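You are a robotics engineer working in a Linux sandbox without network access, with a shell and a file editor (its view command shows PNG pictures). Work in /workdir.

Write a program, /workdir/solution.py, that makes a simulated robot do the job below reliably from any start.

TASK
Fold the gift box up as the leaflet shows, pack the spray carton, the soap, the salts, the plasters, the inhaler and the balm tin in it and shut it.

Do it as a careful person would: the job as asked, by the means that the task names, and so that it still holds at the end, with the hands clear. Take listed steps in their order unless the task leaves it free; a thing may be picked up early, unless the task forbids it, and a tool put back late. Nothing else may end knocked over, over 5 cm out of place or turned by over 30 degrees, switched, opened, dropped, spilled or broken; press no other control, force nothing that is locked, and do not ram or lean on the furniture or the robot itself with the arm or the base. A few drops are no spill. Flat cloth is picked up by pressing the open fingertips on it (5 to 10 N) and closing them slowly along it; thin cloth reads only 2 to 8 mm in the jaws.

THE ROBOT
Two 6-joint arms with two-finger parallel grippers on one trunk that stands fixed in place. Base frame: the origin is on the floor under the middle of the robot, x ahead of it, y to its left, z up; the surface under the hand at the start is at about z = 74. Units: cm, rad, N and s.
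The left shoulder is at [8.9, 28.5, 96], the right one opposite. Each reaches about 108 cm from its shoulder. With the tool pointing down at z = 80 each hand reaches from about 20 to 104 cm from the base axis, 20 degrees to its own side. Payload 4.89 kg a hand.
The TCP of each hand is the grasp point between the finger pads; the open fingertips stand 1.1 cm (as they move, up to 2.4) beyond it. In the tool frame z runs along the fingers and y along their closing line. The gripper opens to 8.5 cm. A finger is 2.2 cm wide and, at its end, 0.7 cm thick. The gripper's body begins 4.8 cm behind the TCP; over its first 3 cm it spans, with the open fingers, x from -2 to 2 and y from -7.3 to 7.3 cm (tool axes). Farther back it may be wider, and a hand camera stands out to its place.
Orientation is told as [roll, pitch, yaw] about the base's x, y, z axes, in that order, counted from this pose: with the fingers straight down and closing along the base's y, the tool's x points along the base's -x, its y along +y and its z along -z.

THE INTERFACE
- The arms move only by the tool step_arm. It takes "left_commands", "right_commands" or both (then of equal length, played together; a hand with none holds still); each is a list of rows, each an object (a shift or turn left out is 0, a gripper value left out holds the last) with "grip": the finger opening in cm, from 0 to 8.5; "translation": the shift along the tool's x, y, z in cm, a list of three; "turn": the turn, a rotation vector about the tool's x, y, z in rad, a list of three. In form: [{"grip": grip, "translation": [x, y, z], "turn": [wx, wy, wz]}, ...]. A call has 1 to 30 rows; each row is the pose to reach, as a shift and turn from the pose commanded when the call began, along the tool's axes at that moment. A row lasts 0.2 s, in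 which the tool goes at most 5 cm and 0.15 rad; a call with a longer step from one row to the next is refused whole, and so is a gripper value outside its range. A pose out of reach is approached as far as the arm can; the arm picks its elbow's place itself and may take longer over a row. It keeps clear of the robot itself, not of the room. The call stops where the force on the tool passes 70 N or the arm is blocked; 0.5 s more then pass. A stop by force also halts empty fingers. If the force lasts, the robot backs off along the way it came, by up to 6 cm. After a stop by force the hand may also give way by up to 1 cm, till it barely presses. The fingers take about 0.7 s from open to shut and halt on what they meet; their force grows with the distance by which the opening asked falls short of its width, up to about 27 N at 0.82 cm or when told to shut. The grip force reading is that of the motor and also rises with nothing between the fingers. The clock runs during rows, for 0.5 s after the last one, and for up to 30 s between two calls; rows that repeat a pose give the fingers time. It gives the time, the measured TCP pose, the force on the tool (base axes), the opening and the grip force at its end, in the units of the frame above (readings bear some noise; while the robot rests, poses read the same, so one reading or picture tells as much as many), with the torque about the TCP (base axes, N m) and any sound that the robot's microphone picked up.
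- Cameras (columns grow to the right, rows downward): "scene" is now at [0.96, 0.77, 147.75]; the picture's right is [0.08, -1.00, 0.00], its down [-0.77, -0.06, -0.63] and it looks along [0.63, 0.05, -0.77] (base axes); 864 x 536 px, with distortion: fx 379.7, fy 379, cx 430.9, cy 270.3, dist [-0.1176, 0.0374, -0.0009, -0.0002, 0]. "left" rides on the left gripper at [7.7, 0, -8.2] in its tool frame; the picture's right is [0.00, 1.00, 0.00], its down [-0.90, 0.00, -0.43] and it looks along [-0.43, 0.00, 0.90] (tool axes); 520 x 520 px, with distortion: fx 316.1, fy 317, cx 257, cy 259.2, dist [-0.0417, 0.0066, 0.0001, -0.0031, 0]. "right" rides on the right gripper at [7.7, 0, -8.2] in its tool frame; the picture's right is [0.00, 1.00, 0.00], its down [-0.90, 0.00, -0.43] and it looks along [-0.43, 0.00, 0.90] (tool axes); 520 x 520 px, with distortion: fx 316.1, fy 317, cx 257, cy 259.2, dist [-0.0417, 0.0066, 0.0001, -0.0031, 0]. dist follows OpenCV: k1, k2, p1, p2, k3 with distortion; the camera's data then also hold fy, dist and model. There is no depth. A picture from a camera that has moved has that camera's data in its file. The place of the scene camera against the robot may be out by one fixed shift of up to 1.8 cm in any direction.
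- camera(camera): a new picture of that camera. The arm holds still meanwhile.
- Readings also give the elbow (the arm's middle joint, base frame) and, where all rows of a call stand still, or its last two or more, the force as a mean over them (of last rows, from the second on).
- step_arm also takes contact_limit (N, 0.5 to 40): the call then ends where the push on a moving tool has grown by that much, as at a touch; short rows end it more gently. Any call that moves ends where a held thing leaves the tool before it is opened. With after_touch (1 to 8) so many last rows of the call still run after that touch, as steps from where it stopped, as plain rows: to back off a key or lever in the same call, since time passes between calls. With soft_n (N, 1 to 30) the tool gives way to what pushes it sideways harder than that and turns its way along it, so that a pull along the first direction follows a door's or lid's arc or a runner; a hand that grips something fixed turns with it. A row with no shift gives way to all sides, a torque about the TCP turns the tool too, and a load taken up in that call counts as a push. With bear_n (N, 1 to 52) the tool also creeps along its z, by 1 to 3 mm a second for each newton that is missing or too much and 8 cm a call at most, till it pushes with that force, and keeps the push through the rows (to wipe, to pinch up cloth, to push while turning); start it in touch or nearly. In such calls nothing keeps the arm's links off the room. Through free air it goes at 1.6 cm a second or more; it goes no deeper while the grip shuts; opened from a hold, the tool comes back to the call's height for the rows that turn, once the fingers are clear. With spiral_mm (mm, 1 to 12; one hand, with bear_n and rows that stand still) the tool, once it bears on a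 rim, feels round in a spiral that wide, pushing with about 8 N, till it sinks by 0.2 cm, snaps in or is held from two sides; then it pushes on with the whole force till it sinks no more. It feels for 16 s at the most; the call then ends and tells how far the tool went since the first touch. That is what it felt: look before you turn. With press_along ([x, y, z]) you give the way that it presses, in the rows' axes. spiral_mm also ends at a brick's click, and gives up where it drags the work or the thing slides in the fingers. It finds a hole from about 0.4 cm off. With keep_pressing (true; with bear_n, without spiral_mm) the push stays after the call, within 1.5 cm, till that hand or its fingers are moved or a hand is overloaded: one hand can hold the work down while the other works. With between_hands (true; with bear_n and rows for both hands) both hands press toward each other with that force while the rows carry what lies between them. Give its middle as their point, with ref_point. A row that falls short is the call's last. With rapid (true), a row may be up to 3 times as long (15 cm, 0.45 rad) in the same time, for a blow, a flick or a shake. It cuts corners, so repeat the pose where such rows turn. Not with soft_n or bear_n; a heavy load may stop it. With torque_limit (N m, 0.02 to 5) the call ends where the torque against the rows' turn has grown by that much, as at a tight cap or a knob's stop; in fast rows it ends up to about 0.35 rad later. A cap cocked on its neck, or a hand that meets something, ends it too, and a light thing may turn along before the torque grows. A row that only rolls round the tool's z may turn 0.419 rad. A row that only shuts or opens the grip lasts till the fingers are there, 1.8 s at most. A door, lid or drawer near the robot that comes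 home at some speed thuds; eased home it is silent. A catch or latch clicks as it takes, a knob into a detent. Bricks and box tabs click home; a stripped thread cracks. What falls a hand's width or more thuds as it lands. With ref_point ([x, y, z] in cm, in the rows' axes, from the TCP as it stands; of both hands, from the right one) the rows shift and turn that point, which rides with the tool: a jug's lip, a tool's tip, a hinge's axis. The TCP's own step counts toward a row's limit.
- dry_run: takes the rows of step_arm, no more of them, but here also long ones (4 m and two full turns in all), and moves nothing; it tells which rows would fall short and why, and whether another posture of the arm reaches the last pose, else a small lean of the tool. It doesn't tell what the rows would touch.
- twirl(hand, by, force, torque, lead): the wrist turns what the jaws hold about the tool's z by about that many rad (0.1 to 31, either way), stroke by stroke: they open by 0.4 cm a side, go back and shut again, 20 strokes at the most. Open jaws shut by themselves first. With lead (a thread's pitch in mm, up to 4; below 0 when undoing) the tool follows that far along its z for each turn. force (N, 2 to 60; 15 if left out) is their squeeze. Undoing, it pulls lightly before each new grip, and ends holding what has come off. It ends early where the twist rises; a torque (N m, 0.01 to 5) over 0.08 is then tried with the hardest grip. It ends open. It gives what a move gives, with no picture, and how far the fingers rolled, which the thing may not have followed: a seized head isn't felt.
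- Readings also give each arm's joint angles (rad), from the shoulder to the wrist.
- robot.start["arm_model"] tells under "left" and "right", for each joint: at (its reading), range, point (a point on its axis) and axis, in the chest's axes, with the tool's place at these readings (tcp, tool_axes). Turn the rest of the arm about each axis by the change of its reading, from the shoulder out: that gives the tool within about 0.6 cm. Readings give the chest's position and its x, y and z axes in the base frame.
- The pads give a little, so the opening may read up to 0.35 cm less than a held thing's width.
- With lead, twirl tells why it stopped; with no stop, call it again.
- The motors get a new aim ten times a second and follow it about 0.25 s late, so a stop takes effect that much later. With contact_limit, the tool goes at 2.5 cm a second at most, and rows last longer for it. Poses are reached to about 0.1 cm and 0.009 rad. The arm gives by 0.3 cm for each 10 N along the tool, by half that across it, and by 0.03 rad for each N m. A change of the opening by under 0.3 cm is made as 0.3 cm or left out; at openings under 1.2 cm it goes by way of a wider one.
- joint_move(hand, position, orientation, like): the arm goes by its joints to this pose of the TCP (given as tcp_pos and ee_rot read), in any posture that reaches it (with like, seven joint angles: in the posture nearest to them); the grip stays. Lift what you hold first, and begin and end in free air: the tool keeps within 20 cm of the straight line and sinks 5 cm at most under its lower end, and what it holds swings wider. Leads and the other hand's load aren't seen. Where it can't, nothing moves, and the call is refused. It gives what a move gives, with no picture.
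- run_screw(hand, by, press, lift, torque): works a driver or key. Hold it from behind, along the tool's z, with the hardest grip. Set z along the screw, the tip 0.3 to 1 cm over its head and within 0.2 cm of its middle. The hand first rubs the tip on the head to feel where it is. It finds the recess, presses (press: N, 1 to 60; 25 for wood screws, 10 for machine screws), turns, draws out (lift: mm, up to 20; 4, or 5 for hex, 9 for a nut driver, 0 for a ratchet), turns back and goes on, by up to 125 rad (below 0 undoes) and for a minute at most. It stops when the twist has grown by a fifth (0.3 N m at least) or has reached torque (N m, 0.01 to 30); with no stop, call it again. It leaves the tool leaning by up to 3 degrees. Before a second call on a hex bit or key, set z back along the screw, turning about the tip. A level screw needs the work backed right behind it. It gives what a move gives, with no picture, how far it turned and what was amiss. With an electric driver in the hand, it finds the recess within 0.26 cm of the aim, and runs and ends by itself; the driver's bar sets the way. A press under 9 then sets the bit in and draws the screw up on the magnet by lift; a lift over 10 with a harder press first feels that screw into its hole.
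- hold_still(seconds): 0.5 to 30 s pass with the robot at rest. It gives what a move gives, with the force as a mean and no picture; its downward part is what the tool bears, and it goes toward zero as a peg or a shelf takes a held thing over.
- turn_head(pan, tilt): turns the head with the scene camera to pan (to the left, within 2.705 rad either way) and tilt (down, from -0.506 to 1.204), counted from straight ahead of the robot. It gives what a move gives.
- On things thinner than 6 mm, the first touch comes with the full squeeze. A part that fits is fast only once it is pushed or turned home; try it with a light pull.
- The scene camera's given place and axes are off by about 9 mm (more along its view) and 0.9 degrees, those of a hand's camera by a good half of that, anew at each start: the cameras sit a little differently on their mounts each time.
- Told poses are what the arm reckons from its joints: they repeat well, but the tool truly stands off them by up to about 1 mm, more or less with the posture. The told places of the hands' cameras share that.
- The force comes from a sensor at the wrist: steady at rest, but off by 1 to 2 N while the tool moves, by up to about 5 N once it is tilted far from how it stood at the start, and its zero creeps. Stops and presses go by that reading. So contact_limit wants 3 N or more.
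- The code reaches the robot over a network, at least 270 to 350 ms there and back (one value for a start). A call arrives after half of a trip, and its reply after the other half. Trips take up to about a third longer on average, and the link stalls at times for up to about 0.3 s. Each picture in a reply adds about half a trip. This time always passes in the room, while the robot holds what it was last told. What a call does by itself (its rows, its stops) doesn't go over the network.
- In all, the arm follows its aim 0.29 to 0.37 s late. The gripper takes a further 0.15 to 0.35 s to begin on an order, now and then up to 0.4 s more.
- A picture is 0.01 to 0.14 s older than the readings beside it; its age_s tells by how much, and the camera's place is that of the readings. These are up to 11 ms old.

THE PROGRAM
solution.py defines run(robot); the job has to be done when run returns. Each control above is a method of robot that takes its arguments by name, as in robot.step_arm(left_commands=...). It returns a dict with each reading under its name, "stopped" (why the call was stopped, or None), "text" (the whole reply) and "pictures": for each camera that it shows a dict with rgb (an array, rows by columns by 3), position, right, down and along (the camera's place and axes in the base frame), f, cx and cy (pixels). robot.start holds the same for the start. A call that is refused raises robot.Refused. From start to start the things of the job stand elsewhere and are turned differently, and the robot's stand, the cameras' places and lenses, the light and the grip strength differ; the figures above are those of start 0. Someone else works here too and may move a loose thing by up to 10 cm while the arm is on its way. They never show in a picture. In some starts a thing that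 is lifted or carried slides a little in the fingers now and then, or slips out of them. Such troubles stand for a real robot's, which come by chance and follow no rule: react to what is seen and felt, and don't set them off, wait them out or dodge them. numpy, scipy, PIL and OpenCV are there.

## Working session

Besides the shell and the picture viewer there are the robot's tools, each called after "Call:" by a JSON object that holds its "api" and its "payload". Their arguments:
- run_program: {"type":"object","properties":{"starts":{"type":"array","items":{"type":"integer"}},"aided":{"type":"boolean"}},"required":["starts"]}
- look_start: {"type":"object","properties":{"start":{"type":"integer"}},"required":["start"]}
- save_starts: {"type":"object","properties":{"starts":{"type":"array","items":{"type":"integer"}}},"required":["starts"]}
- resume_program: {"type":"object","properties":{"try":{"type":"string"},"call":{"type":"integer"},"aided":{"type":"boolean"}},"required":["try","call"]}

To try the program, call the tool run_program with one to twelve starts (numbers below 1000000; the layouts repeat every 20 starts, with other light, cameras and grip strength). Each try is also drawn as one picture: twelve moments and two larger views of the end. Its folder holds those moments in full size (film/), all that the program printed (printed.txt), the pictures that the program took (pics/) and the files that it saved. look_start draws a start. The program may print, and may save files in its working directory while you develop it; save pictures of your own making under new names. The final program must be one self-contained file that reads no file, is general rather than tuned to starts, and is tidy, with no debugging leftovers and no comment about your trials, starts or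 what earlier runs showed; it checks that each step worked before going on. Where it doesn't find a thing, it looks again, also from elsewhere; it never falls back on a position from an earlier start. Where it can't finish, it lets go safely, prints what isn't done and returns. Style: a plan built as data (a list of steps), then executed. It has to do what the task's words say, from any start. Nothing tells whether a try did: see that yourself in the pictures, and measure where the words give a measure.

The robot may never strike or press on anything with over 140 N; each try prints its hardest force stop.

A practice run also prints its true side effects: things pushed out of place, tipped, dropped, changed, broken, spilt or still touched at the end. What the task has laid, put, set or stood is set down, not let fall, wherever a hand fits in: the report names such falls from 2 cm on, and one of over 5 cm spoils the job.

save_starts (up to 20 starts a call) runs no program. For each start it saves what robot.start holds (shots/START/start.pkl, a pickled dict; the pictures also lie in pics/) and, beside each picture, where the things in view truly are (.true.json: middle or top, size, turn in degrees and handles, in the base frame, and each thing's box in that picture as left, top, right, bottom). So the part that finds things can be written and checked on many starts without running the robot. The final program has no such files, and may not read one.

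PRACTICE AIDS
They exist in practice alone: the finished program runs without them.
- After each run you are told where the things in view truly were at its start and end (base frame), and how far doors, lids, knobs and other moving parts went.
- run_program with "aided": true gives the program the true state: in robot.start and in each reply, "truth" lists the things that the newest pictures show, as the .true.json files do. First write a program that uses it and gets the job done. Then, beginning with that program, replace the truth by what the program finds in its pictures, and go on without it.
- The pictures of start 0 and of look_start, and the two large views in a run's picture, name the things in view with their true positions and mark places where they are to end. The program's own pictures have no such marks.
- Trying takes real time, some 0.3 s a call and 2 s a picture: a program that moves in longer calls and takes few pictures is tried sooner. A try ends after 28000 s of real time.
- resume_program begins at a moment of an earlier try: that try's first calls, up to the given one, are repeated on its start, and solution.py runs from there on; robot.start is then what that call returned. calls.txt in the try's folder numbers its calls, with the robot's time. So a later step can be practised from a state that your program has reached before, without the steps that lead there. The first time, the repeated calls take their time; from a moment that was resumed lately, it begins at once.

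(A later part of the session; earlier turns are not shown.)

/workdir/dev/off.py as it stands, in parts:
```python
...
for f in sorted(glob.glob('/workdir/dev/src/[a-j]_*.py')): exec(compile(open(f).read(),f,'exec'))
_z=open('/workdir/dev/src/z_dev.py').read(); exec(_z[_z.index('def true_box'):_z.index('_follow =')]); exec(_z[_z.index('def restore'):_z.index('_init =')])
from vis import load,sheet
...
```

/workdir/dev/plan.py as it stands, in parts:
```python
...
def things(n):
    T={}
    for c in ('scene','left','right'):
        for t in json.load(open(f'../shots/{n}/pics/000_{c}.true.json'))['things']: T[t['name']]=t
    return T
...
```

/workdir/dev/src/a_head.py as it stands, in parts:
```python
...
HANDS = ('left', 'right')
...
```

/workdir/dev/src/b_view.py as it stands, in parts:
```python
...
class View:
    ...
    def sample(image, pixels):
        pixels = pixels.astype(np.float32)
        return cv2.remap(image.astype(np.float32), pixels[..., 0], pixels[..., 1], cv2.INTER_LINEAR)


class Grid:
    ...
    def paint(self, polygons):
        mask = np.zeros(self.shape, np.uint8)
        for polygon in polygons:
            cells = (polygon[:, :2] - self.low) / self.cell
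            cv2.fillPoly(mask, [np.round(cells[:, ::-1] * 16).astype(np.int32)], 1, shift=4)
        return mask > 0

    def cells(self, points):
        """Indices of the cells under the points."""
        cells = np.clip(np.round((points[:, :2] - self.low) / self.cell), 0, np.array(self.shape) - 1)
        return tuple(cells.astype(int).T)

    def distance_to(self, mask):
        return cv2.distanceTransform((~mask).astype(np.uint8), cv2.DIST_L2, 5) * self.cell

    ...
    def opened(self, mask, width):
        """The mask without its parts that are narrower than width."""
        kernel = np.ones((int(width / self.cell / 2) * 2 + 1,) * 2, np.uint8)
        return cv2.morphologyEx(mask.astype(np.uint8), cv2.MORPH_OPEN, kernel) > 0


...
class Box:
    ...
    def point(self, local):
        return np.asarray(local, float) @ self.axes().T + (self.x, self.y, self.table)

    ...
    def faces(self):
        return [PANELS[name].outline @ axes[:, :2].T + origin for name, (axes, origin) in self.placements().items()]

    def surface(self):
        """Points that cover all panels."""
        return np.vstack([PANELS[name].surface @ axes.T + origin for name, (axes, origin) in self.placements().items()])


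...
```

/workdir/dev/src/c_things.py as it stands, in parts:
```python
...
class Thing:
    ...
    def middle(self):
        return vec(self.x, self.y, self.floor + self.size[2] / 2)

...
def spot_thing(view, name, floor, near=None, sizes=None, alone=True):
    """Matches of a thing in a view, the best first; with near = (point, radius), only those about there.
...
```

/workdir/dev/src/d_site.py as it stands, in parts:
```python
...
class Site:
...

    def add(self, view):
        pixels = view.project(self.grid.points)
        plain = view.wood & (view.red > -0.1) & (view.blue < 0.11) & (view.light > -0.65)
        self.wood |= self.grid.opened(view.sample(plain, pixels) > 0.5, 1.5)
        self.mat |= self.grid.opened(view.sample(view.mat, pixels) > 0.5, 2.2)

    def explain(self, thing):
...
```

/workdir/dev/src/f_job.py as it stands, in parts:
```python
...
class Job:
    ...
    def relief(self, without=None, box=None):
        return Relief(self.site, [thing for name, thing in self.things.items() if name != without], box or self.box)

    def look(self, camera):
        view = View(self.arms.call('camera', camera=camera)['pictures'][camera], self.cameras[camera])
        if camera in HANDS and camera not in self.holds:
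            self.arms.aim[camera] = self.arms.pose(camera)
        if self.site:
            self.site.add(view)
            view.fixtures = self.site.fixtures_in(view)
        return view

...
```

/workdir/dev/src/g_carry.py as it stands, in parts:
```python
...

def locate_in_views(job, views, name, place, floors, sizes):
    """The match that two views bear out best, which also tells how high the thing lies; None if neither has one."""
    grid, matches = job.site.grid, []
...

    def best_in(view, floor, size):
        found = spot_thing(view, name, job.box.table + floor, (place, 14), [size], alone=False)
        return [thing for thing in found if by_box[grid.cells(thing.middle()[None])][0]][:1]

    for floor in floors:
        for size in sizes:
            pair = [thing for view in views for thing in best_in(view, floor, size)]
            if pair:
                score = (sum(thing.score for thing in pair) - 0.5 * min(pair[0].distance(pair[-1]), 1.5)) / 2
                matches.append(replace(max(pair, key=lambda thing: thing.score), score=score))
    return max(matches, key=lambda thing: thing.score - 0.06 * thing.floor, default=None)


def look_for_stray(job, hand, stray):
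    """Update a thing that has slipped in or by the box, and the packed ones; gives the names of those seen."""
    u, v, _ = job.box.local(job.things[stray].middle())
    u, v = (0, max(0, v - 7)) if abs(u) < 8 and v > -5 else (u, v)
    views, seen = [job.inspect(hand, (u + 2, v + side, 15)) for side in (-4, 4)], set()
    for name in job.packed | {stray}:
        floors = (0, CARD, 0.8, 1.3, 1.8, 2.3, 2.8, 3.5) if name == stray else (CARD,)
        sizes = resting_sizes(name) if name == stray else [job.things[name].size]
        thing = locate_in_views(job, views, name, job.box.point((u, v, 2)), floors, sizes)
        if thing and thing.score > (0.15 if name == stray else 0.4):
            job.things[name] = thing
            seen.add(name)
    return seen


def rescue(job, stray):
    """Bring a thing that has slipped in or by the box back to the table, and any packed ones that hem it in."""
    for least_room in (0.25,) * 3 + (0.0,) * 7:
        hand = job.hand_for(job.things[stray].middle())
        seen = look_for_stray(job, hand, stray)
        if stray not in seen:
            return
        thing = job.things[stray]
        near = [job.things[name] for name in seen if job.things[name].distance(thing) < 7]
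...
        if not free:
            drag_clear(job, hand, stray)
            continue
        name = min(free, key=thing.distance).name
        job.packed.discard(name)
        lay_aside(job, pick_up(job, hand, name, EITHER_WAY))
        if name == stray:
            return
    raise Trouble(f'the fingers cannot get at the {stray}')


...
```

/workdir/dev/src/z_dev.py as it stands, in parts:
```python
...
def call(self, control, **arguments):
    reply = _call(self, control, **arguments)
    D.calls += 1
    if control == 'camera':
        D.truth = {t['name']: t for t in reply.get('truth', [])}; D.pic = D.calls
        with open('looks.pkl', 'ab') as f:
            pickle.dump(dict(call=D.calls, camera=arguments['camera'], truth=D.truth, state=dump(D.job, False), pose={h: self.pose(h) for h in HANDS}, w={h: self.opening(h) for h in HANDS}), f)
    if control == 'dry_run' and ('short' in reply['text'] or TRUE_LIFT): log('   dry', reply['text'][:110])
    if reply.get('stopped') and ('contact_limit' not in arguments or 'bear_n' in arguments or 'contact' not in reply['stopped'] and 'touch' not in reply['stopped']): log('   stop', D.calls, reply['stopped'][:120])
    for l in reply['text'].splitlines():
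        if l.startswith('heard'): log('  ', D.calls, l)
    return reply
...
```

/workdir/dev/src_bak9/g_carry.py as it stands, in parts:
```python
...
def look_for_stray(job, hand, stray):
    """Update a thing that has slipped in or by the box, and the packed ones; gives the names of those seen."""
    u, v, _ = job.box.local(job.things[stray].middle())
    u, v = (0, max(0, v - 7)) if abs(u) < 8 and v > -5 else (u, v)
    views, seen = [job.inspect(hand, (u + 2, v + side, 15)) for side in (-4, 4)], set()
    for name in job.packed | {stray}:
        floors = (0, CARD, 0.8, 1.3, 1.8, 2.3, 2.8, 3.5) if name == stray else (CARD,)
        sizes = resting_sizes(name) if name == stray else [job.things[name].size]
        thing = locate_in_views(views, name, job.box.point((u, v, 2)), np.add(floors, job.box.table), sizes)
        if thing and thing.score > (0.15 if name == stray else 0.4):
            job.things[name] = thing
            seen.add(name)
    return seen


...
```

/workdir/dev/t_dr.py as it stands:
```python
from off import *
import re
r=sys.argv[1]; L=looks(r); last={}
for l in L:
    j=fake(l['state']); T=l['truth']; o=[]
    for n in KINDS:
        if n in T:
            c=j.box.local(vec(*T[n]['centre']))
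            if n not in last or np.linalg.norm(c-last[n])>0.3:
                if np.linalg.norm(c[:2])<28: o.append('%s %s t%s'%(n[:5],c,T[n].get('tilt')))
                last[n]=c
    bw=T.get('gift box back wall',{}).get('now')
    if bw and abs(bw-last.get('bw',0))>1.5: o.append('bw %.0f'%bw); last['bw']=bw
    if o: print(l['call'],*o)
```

```bash
cd /workdir/dev; python3 - <<'E'
def sub(f, a, b):
    p='src/'+f; s=open(p).read(); assert s.count(a)==1,(f,a,s.count(a)); open(p,'w').write(s.replace(a,b))
sub('d_site.py','''    def add(self, view):
''','''    def add(self, view, shows_arms=False):
        """Take in the wood and the blue mat that a view shows; the arms' joints have the mat's colour."""
''')
sub('d_site.py','''        self.mat |= self.grid.opened(view.sample(view.mat, pixels) > 0.5, 2.2)
''','''        if not shows_arms:
            self.mat |= self.grid.opened(view.sample(view.mat, pixels) > 0.5, 2.2)
''')
sub('f_job.py',"            self.site.add(view)\n            view.fix","            self.site.add(view, shows_arms=camera not in HANDS)\n            view.fix")
sub('g_carry.py','''def locate_in_views(job, views, name, place, floors, sizes):
    """The match that two views bear out best, which also tells how high the thing lies; None if neither has one."""
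    grid, matches = job.site.grid, []
    by_box = grid.distance_to(grid.paint(job.box.faces())) < sizes[0][0] / 2 + 0.5

    def best_in(view, floor, size):
        found = spot_thing(view, name, job.box.table + floor, (place, 14), [size], alone=False)
        return [thing for thing in found if by_box[grid.cells(thing.middle()[None])][0]][:1]

    for floor in floors:
        for size in sizes:
            pair = [thing for view in views for thing in best_in(view, floor, size)]
            if pair:
''','''def may_touch_box(job, thing):
    return np.linalg.norm(job.box.surface() - thing.middle(), axis=1).min() < thing.size[0] / 2 + 0.8


def locate_in_views(views, name, place, floors, sizes):
    """The match that two views bear out best, which also tells how high the thing lies; None if neither has one."""
    matches = []
    for floor in floors:
        for size in sizes:
            pair = [thing for view in views for thing in spot_thing(view, name, floor, (place, 14), [size], False)[:1]]
            if pair:
''')
sub('g_carry.py',"locate_in_views(job, views, name, job.box.point((u, v, 2)), floors, sizes)","locate_in_views(views, name, job.box.point((u, v, 2)), np.add(floors, job.box.table), sizes)")
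sub('g_carry.py',"""        if thing and thing.score > (0.15 if name == stray else 0.4):
""","""        if thing and thing.score > (0.15 if name == stray and may_touch_box(job, thing) else 0.5):
""")
sub('g_carry.py',"""        if stray not in seen:
            return
""","""        if stray not in seen or not may_touch_box(job, job.things[stray]):
            return
""")
sub('z_dev.py',"'contact' not in reply['stopped'] and 'touch' not in reply['stopped']","'as was asked' not in reply['stopped']")
E
sed -n '/^def free_spot/,/^def lay_aside/p' src/g_carry.py
```

```text
def free_spot(job, hand, thing):
    """A place on a hand's side of the table near a thing, with room for the fingers and well away from the box."""
    site, grid = job.site, job.site.grid
    table = grid.joined(site.wood | (grid.distance_to(site.visited) < 1.4), site.middle) & (site.behind_edge > 0)
    room = grid.distance_to(~table | (job.relief(without=thing.name).heights > site.table + 0.1))
    room = np.minimum(room, grid.distance_to(grid.paint(replace(job.box, angles={}).faces())) - 5)
    merit = np.minimum(room, thing.size[0] / 2 + 5) - 0.05 * np.linalg.norm(grid.points - thing.middle(), axis=2)
    x, y = grid.points[..., 0], grid.points[..., 1]
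    merit[(x > 88) | (abs(y) > 60) | ((y - job.box.y) * SIDES[hand] < -5)] = -np.inf
    return grid.points[np.unravel_index(merit.argmax(), merit.shape)]


def lay_aside(job, load):
```

```bash
cd /workdir/dev; python3 - <<'E'
def sub(f, a, b):
    p='src/'+f; s=open(p).read(); assert s.count(a)==1,(f,a,s.count(a)); open(p,'w').write(s.replace(a,b))
sub('g_carry.py','''    """A place on a hand's side of the table near a thing, with room for the fingers and well away from the box."""
    site, grid = job.site, job.site.grid
''','''    """A place on a hand's side of the table near a thing, with room for the hand and well away from the box."""
    site, grid = job.site, job.site.grid
    heights = job.relief(without=thing.name).heights - site.table
''')
sub('g_carry.py','''    room = grid.distance_to(~table | (job.relief(without=thing.name).heights > site.table + 0.1))
    room = np.minimum(room, grid.distance_to(grid.paint(replace(job.box, angles={}).faces())) - 5)
''','''    blank = grid.paint(replace(job.box, angles={}).faces())
    room = np.minimum(grid.distance_to(~table | (heights > 0.1)), grid.distance_to(blank | (heights > 9)) - 5)
''')
E
./mk dev from=072_start22:18 stop=22 "drop={'soap':(17,5,-20),'inhaler':(-12,9,0),'plasters':(-12.5,17,90),'salts':(12,18,0)}"
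```

```text
072_start22 call 292
```

Call:
{"api": "resume_program", "payload": {"try": "072_start22", "call": 292, "aided": true}}

```text
start 22: the program ran to its end; ended at 1018 s after 160 calls; force stops 0; side effects: gift inhaler was dropped, not set down; inhaler was let fall 9 cm into its place; picture: runs/077_start22/film.png
truly, at the start (base frame, cm): gift box middle [46.7, -12.5, 74.1], turned 8.0 degrees; spray carton middle [40.3, 25.6, 75.6], turned -11.0 degrees; gift box inside top [46.7, -12.4, 74.3], turned 8.0 degrees; soap middle [39.4, 40.3, 75.0], turned -84.0 degrees; salts middle [61.8, 2.2, 75.1], turned 84.0 degrees; plasters middle [42.9, -36.3, 74.8], turned 16.0 degrees; inhaler middle [60.0, -40.9, 75.1], turned 116.0 degrees; balm tin middle [58.0, 33.4, 74.9], turned -60.0 degrees; purple sample bottle middle [51.6, -49.0, 77.5], turned -78.0 degrees; gift box right front ear middle [60.0, -20.6, 74.1], turned to -0.0 degrees (shut 90.0, open 0.0); gift box inner wall middle [48.8, -27.4, 74.1], turned to 0.0 degrees (shut 90.0, open 0.0); green sample bottle middle [57.6, -58.0, 77.5], turned -96.0 degrees; gift box wall top middle [48.4, -24.7, 74.1], turned to -0.0 degrees (shut 90.0, open 0.0); gift box front wall middle [48.0, -22.0, 74.1], turned to -0.0 degrees (shut 90.0, open 0.0); yellow sample bottle middle [40.6, -50.0, 77.5], turned -105.0 degrees; red sample bottle middle [45.6, -57.0, 77.5], turned -87.0 degrees
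truly, at the end (base frame, cm): gift box middle [47.1, -12.6, 74.1], turned 9.0 degrees; spray carton middle [40.3, 25.6, 75.6], turned -11.0 degrees; gift box inside top [47.1, -12.4, 74.3], turned 9.0 degrees; soap middle [46.1, -13.0, 75.3], turned 9.0 degrees; salts middle [60.6, 24.1, 75.1], turned 90.0 degrees; plasters middle [42.9, -36.3, 74.8], turned 16.0 degrees; inhaler middle [34.2, -6.3, 75.6], turned -167.0 degrees; balm tin middle [41.2, -13.8, 75.2], turned -53.0 degrees; gift box left lid wing middle [35.7, 3.7, 79.4], turned to 99.9 degrees (shut 90.0, open 0.0); yellow sample bottle middle [40.6, -50.0, 77.5], turned -105.0 degrees; gift box left back ear middle [39.2, -6.8, 76.6], turned to 87.2 degrees (shut 90.0, open 0.0); gift box lid middle [44.4, 5.3, 77.6], turned to 1.9 degrees (shut 90.0, open 0.0); purple sample bottle middle [51.6, -49.0, 77.5], turned -78.0 degrees; gift box lid flap middle [43.4, 12.2, 81.5], turned to 51.9 degrees (shut 90.0, open 0.0); red sample bottle middle [45.6, -57.0, 77.5], turned -87.0 degrees; gift box left side middle [37.5, -14.0, 76.6], turned to 88.8 degrees (shut 90.0, open 0.0)
truly, parts that move: gift box right front ear turns from 90 (shut) to 0 (open) degrees: -0 at the start, -0 to 89.6 on the way, 89.6 at the end; gift box inner wall turns from 90 (shut) to 0 (open) degrees: 0 at the start, 0 to 98.2 on the way, 98.2 at the end; gift box wall top turns from 90 (shut) to 0 (open) degrees: -0 at the start, -0 to 80.9 on the way, 80.9 at the end; gift box front wall turns from 90 (shut) to 0 (open) degrees: -0 at the start, -0 to 89.5 on the way, 89.5 at the end; gift box lid flap turns from 90 (shut) to 0 (open) degrees: 52.2 at the start, 51.9 to 52.2 on the way, 51.9 at the end; gift box right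 lid wing turns from 90 (shut) to 0 (open) degrees: 100.5 at the start, 100.5 to 100.5 on the way, 100.5 at the end; gift box lid turns from 90 (shut) to 0 (open) degrees: 3.6 at the start, 1.9 to 3.6 on the way, 1.9 at the end; gift box left lid wing turns from 90 (shut) to 0 (open) degrees: 100 at the start, 99.9 to 100 on the way, 99.9 at the end
pack the soap: it has slipped out of the fingers
pack the soap: the fingers have not closed on the middle of the soap
pack the soap: dropped for a test
pack the inhaler: dropped for a test
pack the inhaler: the box is not where or as it should be
pack the inhaler: the box is not where or as it should be
pack the inhaler: the box is not where or as it should be
pack the inhaler: the box is not where or as it should be
Not done: pack the inhaler; pack the plasters; pack the salts; pack the spray carton; shut the lid
```

```bash
cd /workdir/dev; grep -v "pic .* ok\|seat" ../runs/077_start22/log.txt | cut -c1-130; python3 t_dr.py 077_start22 | cut -c1-70
```

```text
18 pack the soap: call 292 t 714
   stop 302 stopped in row 3 (left hand): the held thing left the tool; the commanded pose is now the measured one
!! pack the soap: it has slipped out of the fingers
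!! pack the soap: the fingers have not closed on the middle of the soap
   DROP 330 [16.89  4.87  9.12]
!! pack the soap: dropped for a test
   placed 350 soap True 0.95 0.05 [-0.05  0.01  0.01] tilt 0
19 pack the balm tin: call 350 t 830
   placed 366 balm  True 0.95 0.01 [0.06 0.04 0.01] tilt 0
20 pack the inhaler: call 366 t 867
   DROP 379 [-11.92   8.97  11.15]
!! pack the inhaler: dropped for a test
   into 388 1.6s 
      soap [-0.88 -0.33  1.3 ] y1 h2.0 s0.62 room 1.20 true [-1.3  -0.26  1.31] y1 t0 
      inhal [-11.84   8.22   1.9 ] y4 h2.2 s0.45 room -1.00 true [-11.92   8.24   2.21] y6 t35 unseen set()
   drag 391 left [-13.83   5.51   2.45] [1.4  0.73 4.4 ]
   pic 396 LOST 110 59 err 0.24 -0.07 -0.1 bw 43/16
   pic 399 LOST 118 76 err 0.24 -0.07 -0.1 bw 43/16
   pic 402 LOST 98 96 err 0.24 -0.07 -0.1 
!! pack the inhaler: the box is not where or as it should be
   pic 411 LOST 112 65 err 0.25 -0.07 0.0 bw 44/16
   pic 414 LOST 115 86 err 0.25 -0.07 0.0 bw 44/16
   pic 417 LOST 95 87 err 0.25 -0.07 0.0 
!! pack the inhaler: the box is not where or as it should be
   pic 426 LOST 111 67 err 0.25 -0.07 -0.0 bw 44/16
   pic 429 LOST 116 73 err 0.25 -0.07 -0.0 bw 44/16
   pic 432 LOST 84 97 err 0.25 -0.07 -0.0 
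!! pack the inhaler: the box is not where or as it should be
   pic 441 LOST 114 70 err 0.25 -0.04 -0.1 bw 45/16
   pic 444 LOST 115 83 err 0.25 -0.04 -0.1 bw 45/16
   pic 447 LOST 83 94 err 0.25 -0.04 -0.1 
!! pack the inhaler: the box is not where or as it should be
!! Not done: pack the inhaler; pack the plasters; pack the salts; pack the spray carton; shut the lid
295 plast [ -7.26 -23.22   0.81] t0
336 soap [16.1   5.12  1.01] t0
338 bw 36
345 soap [-1.18 -0.2   7.91] t1
350 soap [-1.15 -0.29  1.31] t0
361 balm  [-6.39 -0.24  8.71] t2
366 balm  [-6.19 -0.36  1.21] t0
386 inhal [-11.84   8.23   2.21] t35
394 soap [-1.33 -0.55  1.31] t0 inhal [-12.3    7.58   1.61] t17 balm 
396 soap [-1.29 -0.18  1.31] t0 plast [ -7.89 -22.75   0.81] t0 inhal 
```

```bash
cd /workdir/dev; wc -l src/*.py; cat src/k_plan.py; cat src/f_job.py
```

```text
   97 src/a_head.py
  372 src/b_view.py
  163 src/c_things.py
   88 src/d_site.py
  117 src/e_arms.py
  220 src/f_job.py
  401 src/g_carry.py
  424 src/h_fold.py
   72 src/k_plan.py
  175 src/z_dev.py
 2129 total
# ---------------------------------------------------------------- the plan

@dataclass(frozen=True)
class Step:
    title: str
    action: object
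    arguments: tuple = ()
    tries: int = 5


PLAN = [
    Step('find the blank', survey),
    Step('find the things', find_things),
    Step('make room round the blank', make_room),
    Step('fold the near side up', bend, ('near side', ON_BASE_FRONT, 153, 15, 75)),
    Step('fold the far side up', bend, ('far side', ON_BASE_FRONT, 153, 15, 75)),
    Step('fold the far back ear in', swing_ear, ('far back ear',)),
    Step('fold the near back ear in', swing_ear, ('near back ear',)),
    Step('fold the near front ear in', swing_ear, ('near front ear',)),
    Step('fold the far front ear in', swing_ear, ('far front ear',)),
    Step('square the far side', square_side, ('far side',)),
    Step('square the near side', square_side, ('near side',)),
    Step('raise the front wall', raise_front),
    Step('roll the inner wall over', roll_inner_wall),
    Step('click the tabs home', click_tabs),
    Step('fold the far wing in', bend, ('far wing', ON_LID, 174, 4, 88)),
    Step('fold the near wing in', bend, ('near wing', ON_LID, 174, 4, 88)),
    Step('fold the flap in', bend, ('flap', ON_LID, 103, 0.5, 42)),
    Step('raise the back wall and the lid', raise_lid),
    Step('pack the soap', pack, ('soap',)),
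    Step('pack the balm tin', pack, ('balm tin',)),
    Step('pack the inhaler', pack, ('inhaler',)),
    Step('pack the plasters', pack, ('plasters',)),
    Step('pack the salts', pack, ('salts',)),
    Step('pack the spray carton', pack, ('spray carton',)),
    Step('shut the lid', shut),
]


def recover(job):
    """Set down what is carried, and lift both hands clear."""
    try:
        if job.load:
            let_go(job)
    except Trouble as trouble:
        print(trouble)
    for hand in HANDS if job.box else ():
        try:
            job.holds.pop(hand, None)
            job.rise(hand)
            job.arms.settle(hand)
        except Trouble as trouble:
            print(trouble)


def attempt(job, step):
    for _ in range(step.tries):
        try:
            step.action(job, *step.arguments)
            return True
        except Trouble as trouble:
            print(f'{step.title}: {trouble}')
            recover(job)
    return False


def run(robot):
    job = Job(robot)
    for index, step in enumerate(PLAN):
        if not attempt(job, step):
            print('Not done:', '; '.join(step.title for step in PLAN[index:]))
            return
# ---------------------------------------------------------------- looking and getting about

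HEADROOM = 2.5
ON_BASE_FRONT, ON_BASE_BACK, ON_LID, ON_RIM = (0, -3.5, 0.4), (0, 3.5, 0.4), (0, 16.5, 0.4), (0, -7.1, 5.15)
TO_FRONT = (0, -1, 0)


class Job:
    """The arms, and all that is known about the table, the box and the things."""

    def __init__(self, robot):
        self.arms = Arms(robot)
        self.cameras = {'scene': Camera(1.5, 1.2), 'left': Camera(0.6, 0.6), 'right': Camera(0.6, 0.6)}
        self.box = self.site = self.load = None
        self.things = {}
        self.seen, self.packed = set(), set()
        self.holds = {}
        self.unsure = ()

    @property
    def lid_hand(self):
        return 'left' if self.box.lid_side > 0 else 'right'

    @property
    def front_hand(self):
        return other_hand(self.lid_hand)

    def loose_things(self):
        return [thing for name, thing in self.things.items() if name not in self.packed]

    def relief(self, without=None, box=None):
        return Relief(self.site, [thing for name, thing in self.things.items() if name != without], box or self.box)

    def look(self, camera):
        view = View(self.arms.call('camera', camera=camera)['pictures'][camera], self.cameras[camera])
        if camera in HANDS and camera not in self.holds:
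            self.arms.aim[camera] = self.arms.pose(camera)
        if self.site:
            self.site.add(view, shows_arms=camera not in HANDS)
            view.fixtures = self.site.fixtures_in(view)
        return view

    def route(self, hand, goal, opening, relief, load=(), via=()):
        """A way to the goal that keeps the hand, and the load's points (tool axes), over the relief."""
        start = self.arms.aim[hand]
        stops = np.array([start[0], *(vec(*point[:2], start[0][2]) for point in via), goal[0]])
        first, last = yaw_of(start[1]), yaw_of(goal[1])
        if abs(last - first) > 150 and not via:
            stops = np.linspace(*stops, 3)
        yaws = np.linspace(first, last, len(stops))
        way = [start] + spaced(start, [*zip(stops[1:-1], map(upright, yaws[1:-1])), goal], 3.0)
        rises = []
        for place, axes in way:
            points = np.vstack([hand_points((place, axes), opening, 1.8), np.reshape(load, (-1, 3)) @ axes.T + place])
            rises.append(max(0.0, relief.rise(points) + HEADROOM))
        apart = np.maximum(abs(np.subtract.outer(range(len(way)), range(len(way)))) - 1, 0)
        rises = np.max(np.array(rises) - 2.5 * apart, 1)
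        return [shifted(pose, UP * rise) for pose, rise in zip(way, rises)]

    def travel(self, hand, goal, opening=0.0, within=1.0):
        """Take an empty hand over everything in the way, and down to the goal."""
        self.let_up(hand)
        way = self.route(hand, goal, max(opening, self.arms.opening(hand)), self.relief())
        self.arms.go(hand, *way, goal, goal, grip=opening)
        if np.linalg.norm(self.arms.pose(hand)[0] - goal[0]) > within:
            self.arms.settle(hand)
            raise Trouble(f'the {hand} hand does not reach its goal')

    def hover(self, hand, pose, opening=0.0):
        """Take an empty hand about to a pose, or as far above it as it needs to be clear."""
        rise = max(0.0, self.relief().rise(hand_points(pose, opening, 1.8)) + HEADROOM)
        self.travel(hand, shifted(pose, UP * rise), opening, within=10)

    def rise(self, hand, height=12.0):
        self.arms.shift(hand, UP * max(0.0, self.box.table + height - self.arms.tip(hand)[2]))

    def let_up(self, hand):
        if self.holds.pop(hand, None) is not None:
            self.rise(hand)
            self.arms.settle(hand)

    def park(self, hand):
        """Out of the other hand's way."""
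        goal = pose_at(vec(self.box.x - 6, self.box.y + SIDES[hand] * 34, self.box.table + 22), upright(0))
        if np.linalg.norm(self.arms.aim[hand][0] - goal[0]) > 8:
            self.hover(hand, goal)

    def hand_for(self, point):
        """The hand on a point's side of the box; the other one gets out of its way."""
        hand = 'left' if point[1] > self.box.y else 'right'
        self.park(other_hand(hand))
        return hand

    def follow_box(self, view):
        """Update the box from a view; tells whether the view bears it out."""
        box = locate_box(self.box, view, self.unsure)
        self.box = box or self.box
        return box is not None

    def refind_box(self):
        """Search the head's picture for a box that has been moved farther than a hand's view can follow."""
        view = self.look('scene')
        guesses = [replace(self.box, yaw=self.box.yaw + yaw) for yaw in range(-40, 41, 4)]
        box, edges = track_box(search_box(guesses, view, 14), view, (2.0, 1.2, 0.8, 0.5))
        moved = math.hypot(box.x - self.box.x, box.y - self.box.y) > 2 or abs(box.yaw - self.box.yaw) > 4
        if moved and edges.agrees() and edges.score() > Edges(self.box, view, 0.5).score() + 10:
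            self.box = box

    def inspect(self, hand, tip, x=(-1, 0, 0)):
        """Look at the box with the fingertips at tip, or else from close by, and update it."""
        for offset in ((0, 0, 0), (2, 2, 4), (3, -3, 8)):
            self.hover(hand, self.box.tool(np.add(tip, offset), x=x))
            view = self.look(hand)
            if self.follow_box(view):
                return view
            self.refind_box()
        raise Trouble('the box is not where or as it should be')

    def expect(self, angles):
        """These creases are about to be folded; until they are measured, they may stand anyhow."""
        self.box, self.unsure = self.box.folded(angles), tuple(angles)

    def measure(self, hand, tip, x=(-1, 0, 0)):
        """Look how far the creases are folded."""
        self.inspect(hand, tip, x)
        self.unsure = ()
        return self.box.angles

    def is_holding(self, hand, tip):
        return hand in self.holds and np.linalg.norm(self.holds[hand] - self.box.point(tip)) < 1.5

    def hold(self, hand, tip, force, x=(-1, 0, 0)):
        """Press the box to the table with the fingertips at tip, leaning away from the other hand."""
        if self.is_holding(hand, tip):
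            return
        self.park(other_hand(hand))
        self.inspect(hand, (2, min(tip[1], 9), 16))
        lean = -1 if hand == self.lid_hand else 1
        goal = self.box.tool(tip, (0, lean * sin(30), -cos(30)), x)
        self.travel(hand, shifted(goal, UP * 0.9))
        self.holds[hand] = self.box.point(tip)
        if self.arms.press(hand, force) < force / 2 or abs(self.arms.pose(hand)[0][2] - goal[0][2]) > 0.9:
            raise Trouble('the holding hand does not bear on the box')

    def note_things(self, view):
        """Update the loose things that a hand's view shows well, one for each place; gives them by name."""
        matches = [thing for name in KINDS if name not in self.packed
                   for thing in spot_thing(view, name, self.box.table, sizes=resting_sizes(name))[:1]]
        seen = {thing.name: thing for thing in matches if thing.score > 0.8
                and not any(other.score > thing.score and other.distance(thing) < 2 for other in matches)}
        for thing in seen.values():
            self.site.explain(thing)
        self.things.update(seen)
        self.seen.update(seen)
        return seen


def find_blank(job):
    """The blank's rough place from the head's camera, which turns to look for it if need be."""
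    guesses = [Box(60, 0, yaw, side, NOMINAL_TABLE, {}) for yaw in range(-60, 61, 4) for side in (1, -1)]
    for pan in (None, 0.0, 0.35, -0.35):
        if pan is not None:
            job.arms.call('turn_head', pan=pan, tilt=0.9)
        view = job.look('scene')
        box, edges = track_box(search_box(guesses, view, 28), view, (2.5, 1.5, 0.8, 0.4), cameras=[view.camera])
        if edges.found > 80 and edges.support() > 0.8:
            return box, edges
    raise Trouble('the blank is not to be seen')


def view_blank(job):
    """Both hands look at the flat blank from several sides; gives the edges matched in each view."""
    arms, matches = job.arms, []
    spots = {job.front_hand: -7, job.lid_hand: 21}
    for u, height, yaw in ((0, 29, 0), (1, 13, 70), (-3, 13, -60), (3, 20, 0)):
        goals = {hand: pose_at(job.box.point((u, v, height)), upright(job.box.yaw + yaw)) for hand, v in spots.items()}
        arms.play({hand: [goal] * 3 for hand, goal in goals.items()}, grip=0)
        for hand in HANDS:
            view = job.look(hand)
            box, edges = track_box(search_box([job.box], view, 6), view, (1.8, 1.0, 0.5, 0.25), cameras=[view.camera])
            matches.append(edges)
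            if edges.found > 40 and edges.support() > 0.8:
                job.box = box
    return matches


def survey(job):
    """Find the blank, learn from it how the cameras really sit, and map the table round it."""
    arms, job.site = job.arms, None
    job.box, overview = find_blank(job)
    matches = view_blank(job)
    views = [edges.view for edges in matches]
    hand = job.front_hand
    arms.go(hand, job.box.tool((0, -3, 3.5)))
    if not arms.go(hand, job.box.tool((0, -3, -3)), step=0.25, touch=4):
        raise Trouble('the fingers do not find the table')
    job.box = replace(job.box, table=arms.tip(hand)[2] - CARD)
    job.rise(hand, 20)
    cameras = [job.cameras[hand] for hand in HANDS]
    for reach in (0.3, 0.2, 0.2):
        job.box = fit_box(job.box, matches, {}, cameras=cameras)
        matches = [Edges(job.box, view, reach) for view in views]
    if min(edges.support() for edges in matches) < 0.55:
        raise Trouble('the views of the blank do not agree')
    head, placed = job.cameras['scene'], job.box.placements()
    head.mount = robust_fit(lambda mount: overview.errors(placed, mount), head.mount, np.zeros(6), head.slack, 12)
    if Edges(job.box, overview.view, 0.4).support() < 0.75 or max(abs(head.mount / head.slack)) > 4:
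        raise Trouble('the blank has moved meanwhile')
    job.site = Site(job.box, overview.view)
    for view in views + [overview.view]:
        job.site.add(view)
    for view in (overview.view, job.look('scene')):
        for name in KINDS:
            for thing in spot_thing(view, name, job.box.table)[:1]:
                if thing.score > max(0.6, job.things[name].score if name in job.things else 0):
                    job.things[name] = thing
    for view in views:
        job.note_things(view)
```

```bash
cd /workdir/dev; cat src/g_carry.py
```

```text
# ---------------------------------------------------------------- picking and placing

ACROSS, BY_ENDS = 0, 90
EITHER_WAY = (ACROSS, BY_ENDS)


@dataclass
class Grasp:
    """How a hand takes a thing: ACROSS its width or BY_ENDS."""
    way: int
    width: float
    opening: float
    pose: tuple
    margin: float


@dataclass
class Load:
    """A thing in a hand, with its middle at depth along the fingers."""
    hand: str
    thing: Thing
    grasp: Grasp
    depth: float

    def corners(self, painted=False):
        """In the tool's axes."""
        shape = solid(self.thing.name, self.thing.size, painted) @ turn(UP, self.grasp.way).T
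        return shape * (1, 1, -1) + (0, 0, self.depth)

    def underside(self, margin):
        x, y, z = self.corners().max(0)
        return Grid((-x - margin, -y - margin), (x + margin, y + margin), 0.3, z).points.reshape(-1, 3)

    def pose(self, point, yaw):
        """The tool's pose that brings the thing's underside to a point."""
        return point + UP * self.corners()[:, 2].max(), upright(yaw)

    def offset(self, view, place, axes):
        """How far both ends of the thing seem shifted along the fingers' width, in the hand's own view."""
        eye, corners = (view.pose()[0] - place) @ axes, self.corners(painted=True)
        ends = eye[0] + (corners[:, 0] - eye[0]) * (self.depth - eye[2]) / (corners[:, 2] - eye[2])
        half = 0.3 * self.grasp.width
        strip = Grid((ends.min() - 3, -half), (ends.max() + 3, half), 0.05, self.depth).points
        colour = view.sample(KINDS[self.thing.name].colour(view), view.project(strip @ axes.T + place))
        seen = strip[colour.mean(1) > 0.3, 0, 0]
        return np.median([0, seen[0] - ends.min(), seen[-1] - ends.max()]) if len(seen) else 0.0


def places_to_look(job, name):
    """Where a thing was last seen, what looks like it from the head, the table round the box: with how many looks."""
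    if name in job.things:
        yield job.things[name].middle(), 4
    for hand in HANDS:
        job.park(hand)
    for thing in spot_thing(job.look('scene'), name, job.box.table, sizes=resting_sizes(name))[:3]:
        if thing.score > 0.4 and math.hypot(thing.x - job.box.x, thing.y - job.box.y) < 65:
            yield thing.middle(), 4 if thing.score > 0.6 else 2
    for side in (1, -1):
        for x, y in ((-4, 10), (-12, 32), (6, 32), (22, 32)):
            yield vec(job.box.x + x, job.box.y + side * y, job.box.table), 2


def find_thing(job, name):
    """See a thing from close by; gives the hand that looked at it."""
    for place, looks in places_to_look(job, name):
        hand = job.hand_for(place)
        for outward, back, height in ((0, 2, 17), (35, -3, 15), (-50, 0, 13), (85, 0, 13))[:looks]:
            yaw = -outward * SIDES[hand]
            tip = vec(place[0] + back * cos(yaw), place[1] + back * sin(yaw), job.box.table + height)
            job.hover(hand, pose_at(tip, upright(yaw), 6.0), 6.0)
            if name in job.note_things(job.look(hand)):
                return hand
    raise Trouble(f'the {name} is not to be seen')


def find_things(job):
    for name in KINDS:
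        if name not in job.seen:
            find_thing(job, name)


def best_grasp(job, thing, ways, box=None):
    """The roomiest grasp of those that close in one of the given ways."""
    relief, options = job.relief(thing.name, box), []
    length, width, height = thing.size
    tip = vec(thing.x, thing.y, thing.floor + max(0.6, height - (1.1 if height < 3 else 0.95)))
    for way in ways:
        span = width if way == ACROSS else length
        yaws = range(-90, 91, 15) if length == width else wrap(thing.yaw + way, 180) + vec(-180, 0, 180)
        for yaw in [yaw for yaw in yaws if abs(yaw) <= 125 and span < 7.5]:
            pose = pose_at(tip, upright(yaw), span)
            for opening in (min(span + 2.0, 8.5), span + 1.0):
                margin = relief.margin(pose, opening)
                merit = min(margin, 0.8) + 0.2 * (opening - span) - 0.001 * abs(yaw) - 0.01 * span
                options.append((merit, Grasp(way, span, opening, pose, margin)))
    return max(options, key=lambda option: option[0])[1]


def room_round(job, name, ways=EITHER_WAY, box=None):
    return best_grasp(job, job.things[name], ways, box).margin


def is_held(job, load):
    return abs(job.arms.opening(load.hand) - load.grasp.width + 0.1) < 0.45


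def check_load(job, load):
    if not is_held(job, load):
        raise Slipped(f'the {load.thing.name} is not in the fingers')


def look_closer(job, hand, name, ways):
    """Look at a thing that has just been found once more, from right above it."""
    for _ in range(4):
        thing = job.things[name]
        grasp = best_grasp(job, thing, ways)
        job.hover(hand, shifted(grasp.pose, UP * 7), grasp.opening)
        matches = spot_thing(job.look(hand), name, thing.floor, (thing.middle(), 12), [thing.size])
        if not matches or matches[0].score < 0.6:
            raise Trouble(f'the {name} is no longer where it was seen')
        if matches[0].score > thing.score - 0.1 or matches[0].distance(thing) > 0.8:
            job.things[name] = matches[0]
        job.site.explain(matches[0])
        if matches[0].distance(thing) < 1.2:
            break


def pick_up(job, hand, name, ways):
    """Take a thing in the roomiest of the given ways, and lift it."""
    arms, thing = job.arms, job.things[name]
    grasp = best_grasp(job, thing, ways)
    if grasp.margin < 0:
        raise Trouble(f'there is no room for the fingers round the {name}')
    job.travel(hand, shifted(grasp.pose, UP * 3), grasp.opening)
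    if arms.go(hand, grasp.pose, step=0.5, touch=6):
        raise Trouble(f'the fingers meet something above the {name}')
    arms.grip(hand, grasp.width - 0.95)
    load = Load(hand, thing, grasp, grasp.pose[0][2] - thing.middle()[2])
    if not is_held(job, load) or abs(load.offset(job.look(hand), *arms.pose(hand))) > 0.55:
        arms.grip(hand, grasp.opening)
        raise Trouble(f'the fingers have not closed on the middle of the {name}')
    job.load, arms.carrying = load, True
    arms.shift(hand, UP * 3, step=1.0)
    check_load(job, load)
    return load


def lowest_way(job, load, goal):
    """Of the straight way and those round the lid, the one that keeps the load low and over the table."""
    site, relief = job.site, job.relief(without=load.thing.name)

    def hazard(way):
        undersides = np.array([place for place, _ in way]) - load.pose(np.zeros(3), 0)[0]
        heights = undersides[:, 2] - site.table
        return np.sum(heights ** 2 + 1000 * (site.behind_edge[site.grid.cells(undersides)] < 2 + heights / 2))

    detours = [[job.box.point((side * u, v, 0)) for v in stops]
               for side in (1, -1) for u in (14, 17, 21) for stops in ((5,), (24, 5), (34, 5))]
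    return min((job.route(load.hand, goal, load.grasp.width, relief, load.underside(1.8), via)
                for via in [()] + detours), key=hazard)


def carry(job, load, point, yaw):
    """Bring the load over a point, low but clear of everything."""
    arms, hand, name = job.arms, load.hand, load.thing.name
    way = lowest_way(job, load, load.pose(point, yaw))
    try:
        arms.go(hand, *way, way[-1], way[-1], step=3.0)
    finally:
        place = arms.tip(hand)
        job.things[name] = replace(load.thing, x=place[0], y=place[1])
    check_load(job, load)


def set_down(job, load, point, yaw, spare, within):
    """Lower the load until it stands and let go, unless it meets something more than within over the point."""
    arms, hand, pose = job.arms, load.hand, load.pose(point, yaw)
    start = arms.aim[hand]
    arms.go(hand, (vec(*pose[0][:2], start[0][2]), pose[1]), step=1.0)
    touched = arms.go(hand, shifted(pose, -UP * 0.9), step=0.4, touch=4)
    check_load(job, load)
    if touched and arms.pose(hand)[0][2] > pose[0][2] + within:
        arms.go(hand, start, step=1.5)
        raise Trouble(f'the {load.thing.name} meets something on its way down')
    job.load, arms.carrying = None, False
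    arms.grip(hand, min(load.grasp.width + spare, 8.5))
    job.things[load.thing.name] = replace(load.thing, x=point[0], y=point[1], yaw=yaw + load.grasp.way, floor=point[2])
    arms.shift(hand, UP * 2.5, UP * 10, step=1.5)


def free_spot(job, hand, thing):
    """A place on a hand's side of the table near a thing, with room for the hand and well away from the box."""
    site, grid = job.site, job.site.grid
    heights = job.relief(without=thing.name).heights - site.table
    table = grid.joined(site.wood | (grid.distance_to(site.visited) < 1.4), site.middle) & (site.behind_edge > 0)
    blank = grid.paint(replace(job.box, angles={}).faces())
    room = np.minimum(grid.distance_to(~table | (heights > 0.1)), grid.distance_to(blank | (heights > 9)) - 5)
    merit = np.minimum(room, thing.size[0] / 2 + 5) - 0.05 * np.linalg.norm(grid.points - thing.middle(), axis=2)
    x, y = grid.points[..., 0], grid.points[..., 1]
    merit[(x > 88) | (abs(y) > 60) | ((y - job.box.y) * SIDES[hand] < -5)] = -np.inf
    return grid.points[np.unravel_index(merit.argmax(), merit.shape)]


def lay_aside(job, load):
    """Set the load down on a free part of the table."""
    spot = free_spot(job, load.hand, load.thing)
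    carry(job, load, spot + UP * 3, 0)
    set_down(job, load, spot, 0, spare=2.0, within=3.0)
    job.site.explain(job.things[load.thing.name])


def let_go(job):
    """Get rid of the load: on a free part of the table if that can be done, else on whatever is below it."""
    arms, load = job.arms, job.load
    try:
        check_load(job, load)
        lay_aside(job, load)
    except Trouble as trouble:
        job.load, arms.carrying = None, False
        if is_held(job, load):
            print(trouble)
            arms.go(load.hand, pose_at(vec(*arms.tip(load.hand)[:2], job.box.table), arms.aim[load.hand][1]),
                    step=0.4, touch=4)
            arms.grip(load.hand, load.grasp.opening)


def roomiest_shift(job, thing, lengths):
    """The shift of a thing that leads through the freest space to where the fingers have room."""
    grid = job.site.grid
    room = grid.distance_to((job.relief(without=thing.name).heights > job.box.table + 1) | (job.site.behind_edge < 0))

    def merit(shift):
        passed = room[grid.cells(thing.middle() + np.outer(np.linspace(0.2, 1, 5), shift))]
        margin = best_grasp(job, replace(thing, x=thing.x + shift[0], y=thing.y + shift[1]), EITHER_WAY).margin
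        return np.minimum(passed, thing.size[0] / 2 + 1).min() + 0.2 * passed.mean() + 0.7 * margin

    return max((length * vec(cos(a), sin(a), 0) for a in range(0, 360, 20) for length in lengths), key=merit)


def drag_clear(job, hand, name):
    """Press on a thing that the fingers cannot get round, and slide it toward more room."""
    arms, thing, relief = job.arms, job.things[name], job.relief(without=name)
    u, v, _ = job.box.local(thing.middle())
    is_inside = abs(u) < 9.7 and -7 < v < 12
    if is_inside:
        hand = job.lid_hand
        job.hold(job.front_hand, np.add(ON_RIM, (8 if u < 2 else -8, 0, 0)), 15, TO_FRONT)
    shift = roomiest_shift(job, thing, (3,) if is_inside else (3, 6))
    top = thing.middle() + UP * thing.size[2] / 2 + 0.4 * unit(shift)
    yaws = job.box.yaw - job.box.lid_side * vec(0, 30, 75) if is_inside else (0, 30, -30, 60, -60, 90, -90, 120, -120)
    pose = max((pose_at(top, upright(yaw)) for yaw in yaws),
               key=lambda pose: 2 * relief.margin(pose, 0) + relief.margin(shifted(pose, shift), 0))
    if relief.margin(shifted(pose, UP * 3.5), 0) < 0:
        raise Trouble(f'the fingers cannot get at the {name}')
    job.travel(hand, shifted(pose, UP * 3.5))
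    if arms.go(hand, pose_at(vec(*top[:2], job.box.table + 1), pose[1]), step=0.2, touch=4):
        arms.slide(hand, shift, 8)
    job.rise(hand)
    job.let_up(other_hand(hand))


def move_aside(job, name, neighbours_too=True):
    """Move a thing to where there is room. If the fingers have none, its neighbour goes first, or it is dragged."""
    hand = find_thing(job, name)
    for least_room in (0.25, 0.25, 0.0, 0.0):
        if room_round(job, name) >= least_room:
            break
        thing = job.things[name]
        near = [other for other in job.loose_things() if 0 < other.distance(thing) < 10]
        if near and neighbours_too:
            move_aside(job, min(near, key=thing.distance).name, False)
        else:
            drag_clear(job, hand, name)
        hand = find_thing(job, name)
    look_closer(job, hand, name, EITHER_WAY)
    lay_aside(job, pick_up(job, hand, name, EITHER_WAY))


def clear_away(job, points):
    """Move aside the things that reach to the points; tells whether there were any."""
    names = [thing.name for thing in job.loose_things() if thing.blocks(points)]
    for name in names:
        move_aside(job, name)
    return bool(names)


# ---------------------------------------------------------------- packing

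@dataclass(frozen=True)
class Place:
    """A thing's spot in the box, the way of its length from the box's u, and how the fingers hold it."""
    spot: tuple
    lengthwise: int
    way: int


PLACES = {
    'soap': Place((-1.1, -0.3), 0, ACROSS),
    'balm tin': Place((-6.25, -0.4), 0, ACROSS),
    'inhaler': Place((-2.3, -4.1), 0, BY_ENDS),
    'plasters': Place((5.15, -1.4), 0, ACROSS),
    'salts': Place((4.6, 3.2), 90, ACROSS),
    'spray carton': Place((-1.9, 3.8), 0, ACROSS),
}


def is_by_box(job, thing):
    u, v, _ = job.box.local(thing.middle())
    return abs(u) < 14 and -14 < v < 25


def may_touch_box(job, thing):
    return np.linalg.norm(job.box.surface() - thing.middle(), axis=1).min() < thing.size[0] / 2 + 0.8


def locate_in_views(views, name, place, floors, sizes):
    """The match that two views bear out best, which also tells how high the thing lies; None if neither has one."""
    matches = []
    for floor in floors:
        for size in sizes:
            pair = [thing for view in views for thing in spot_thing(view, name, floor, (place, 14), [size], False)[:1]]
            if pair:
                score = (sum(thing.score for thing in pair) - 0.5 * min(pair[0].distance(pair[-1]), 1.5)) / 2
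                matches.append(replace(max(pair, key=lambda thing: thing.score), score=score))
    return max(matches, key=lambda thing: thing.score - 0.06 * thing.floor, default=None)


def look_for_stray(job, hand, stray):
    """Update a thing that has slipped in or by the box, and the packed ones; gives the names of those seen."""
    u, v, _ = job.box.local(job.things[stray].middle())
    u, v = (0, max(0, v - 7)) if abs(u) < 8 and v > -5 else (u, v)
    views, seen = [job.inspect(hand, (u + 2, v + side, 15)) for side in (-4, 4)], set()
    for name in job.packed | {stray}:
        floors = (0, CARD, 0.8, 1.3, 1.8, 2.3, 2.8, 3.5) if name == stray else (CARD,)
        sizes = resting_sizes(name) if name == stray else [job.things[name].size]
        thing = locate_in_views(views, name, job.box.point((u, v, 2)), np.add(floors, job.box.table), sizes)
        if thing and thing.score > (0.15 if name == stray and may_touch_box(job, thing) else 0.5):
            job.things[name] = thing
            seen.add(name)
    return seen


def rescue(job, stray):
    """Bring a thing that has slipped in or by the box back to the table, and any packed ones that hem it in."""
    for least_room in (0.25,) * 3 + (0.0,) * 7:
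        hand = job.hand_for(job.things[stray].middle())
        seen = look_for_stray(job, hand, stray)
        if stray not in seen or not may_touch_box(job, job.things[stray]):
            return
        thing = job.things[stray]
        near = [job.things[name] for name in seen if job.things[name].distance(thing) < 7]
        free = [other for other in near if other.score > 0.5 and room_round(job, other.name) >= least_room]
        if not free:
            drag_clear(job, hand, stray)
            continue
        name = min(free, key=thing.distance).name
        job.packed.discard(name)
        lay_aside(job, pick_up(job, hand, name, EITHER_WAY))
        if name == stray:
            return
    raise Trouble(f'the fingers cannot get at the {stray}')


def put_in(job, name):
    """Take a thing from the table and set it down at its place in the box."""
    spot, lengthwise, way = astuple(PLACES[name])
    hand = find_thing(job, name)
    if room_round(job, name, (way,)) < 0.25:
        move_aside(job, name)
        hand = find_thing(job, name)
    look_closer(job, hand, name, (way,))
    load = pick_up(job, hand, name, (way,))
    twist = job.box.lid_side * ((lengthwise + way) % 180)
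    for height in (7, 10, 13):
        carry(job, load, job.box.point((*spot, height)), job.box.yaw + twist)
        view = job.look(hand)
        if job.follow_box(view):
            break
        job.refind_box()
    else:
        raise Trouble('the box is not where it should be')
    if abs(load.offset(view, *job.arms.pose(hand))) > 1.0:
        raise Trouble(f'the {name} has slid in the fingers')
    set_down(job, load, job.box.point((*spot, CARD)), job.box.yaw + twist, spare=0.7, within=1.1)
    if not job.things[name].is_in(job.look(hand)):
        raise Trouble(f'the {name} does not lie in its place')
    job.packed.add(name)


def pack(job, name):
    """Pack a thing. What has slipped into the box comes out first, and what has come out goes in again."""
    for stray in job.loose_things():
        if is_by_box(job, stray):
            rescue(job, stray.name)
    for other in PLACES:
        if other not in job.packed:
            put_in(job, other)
        if other == name:
            break
```

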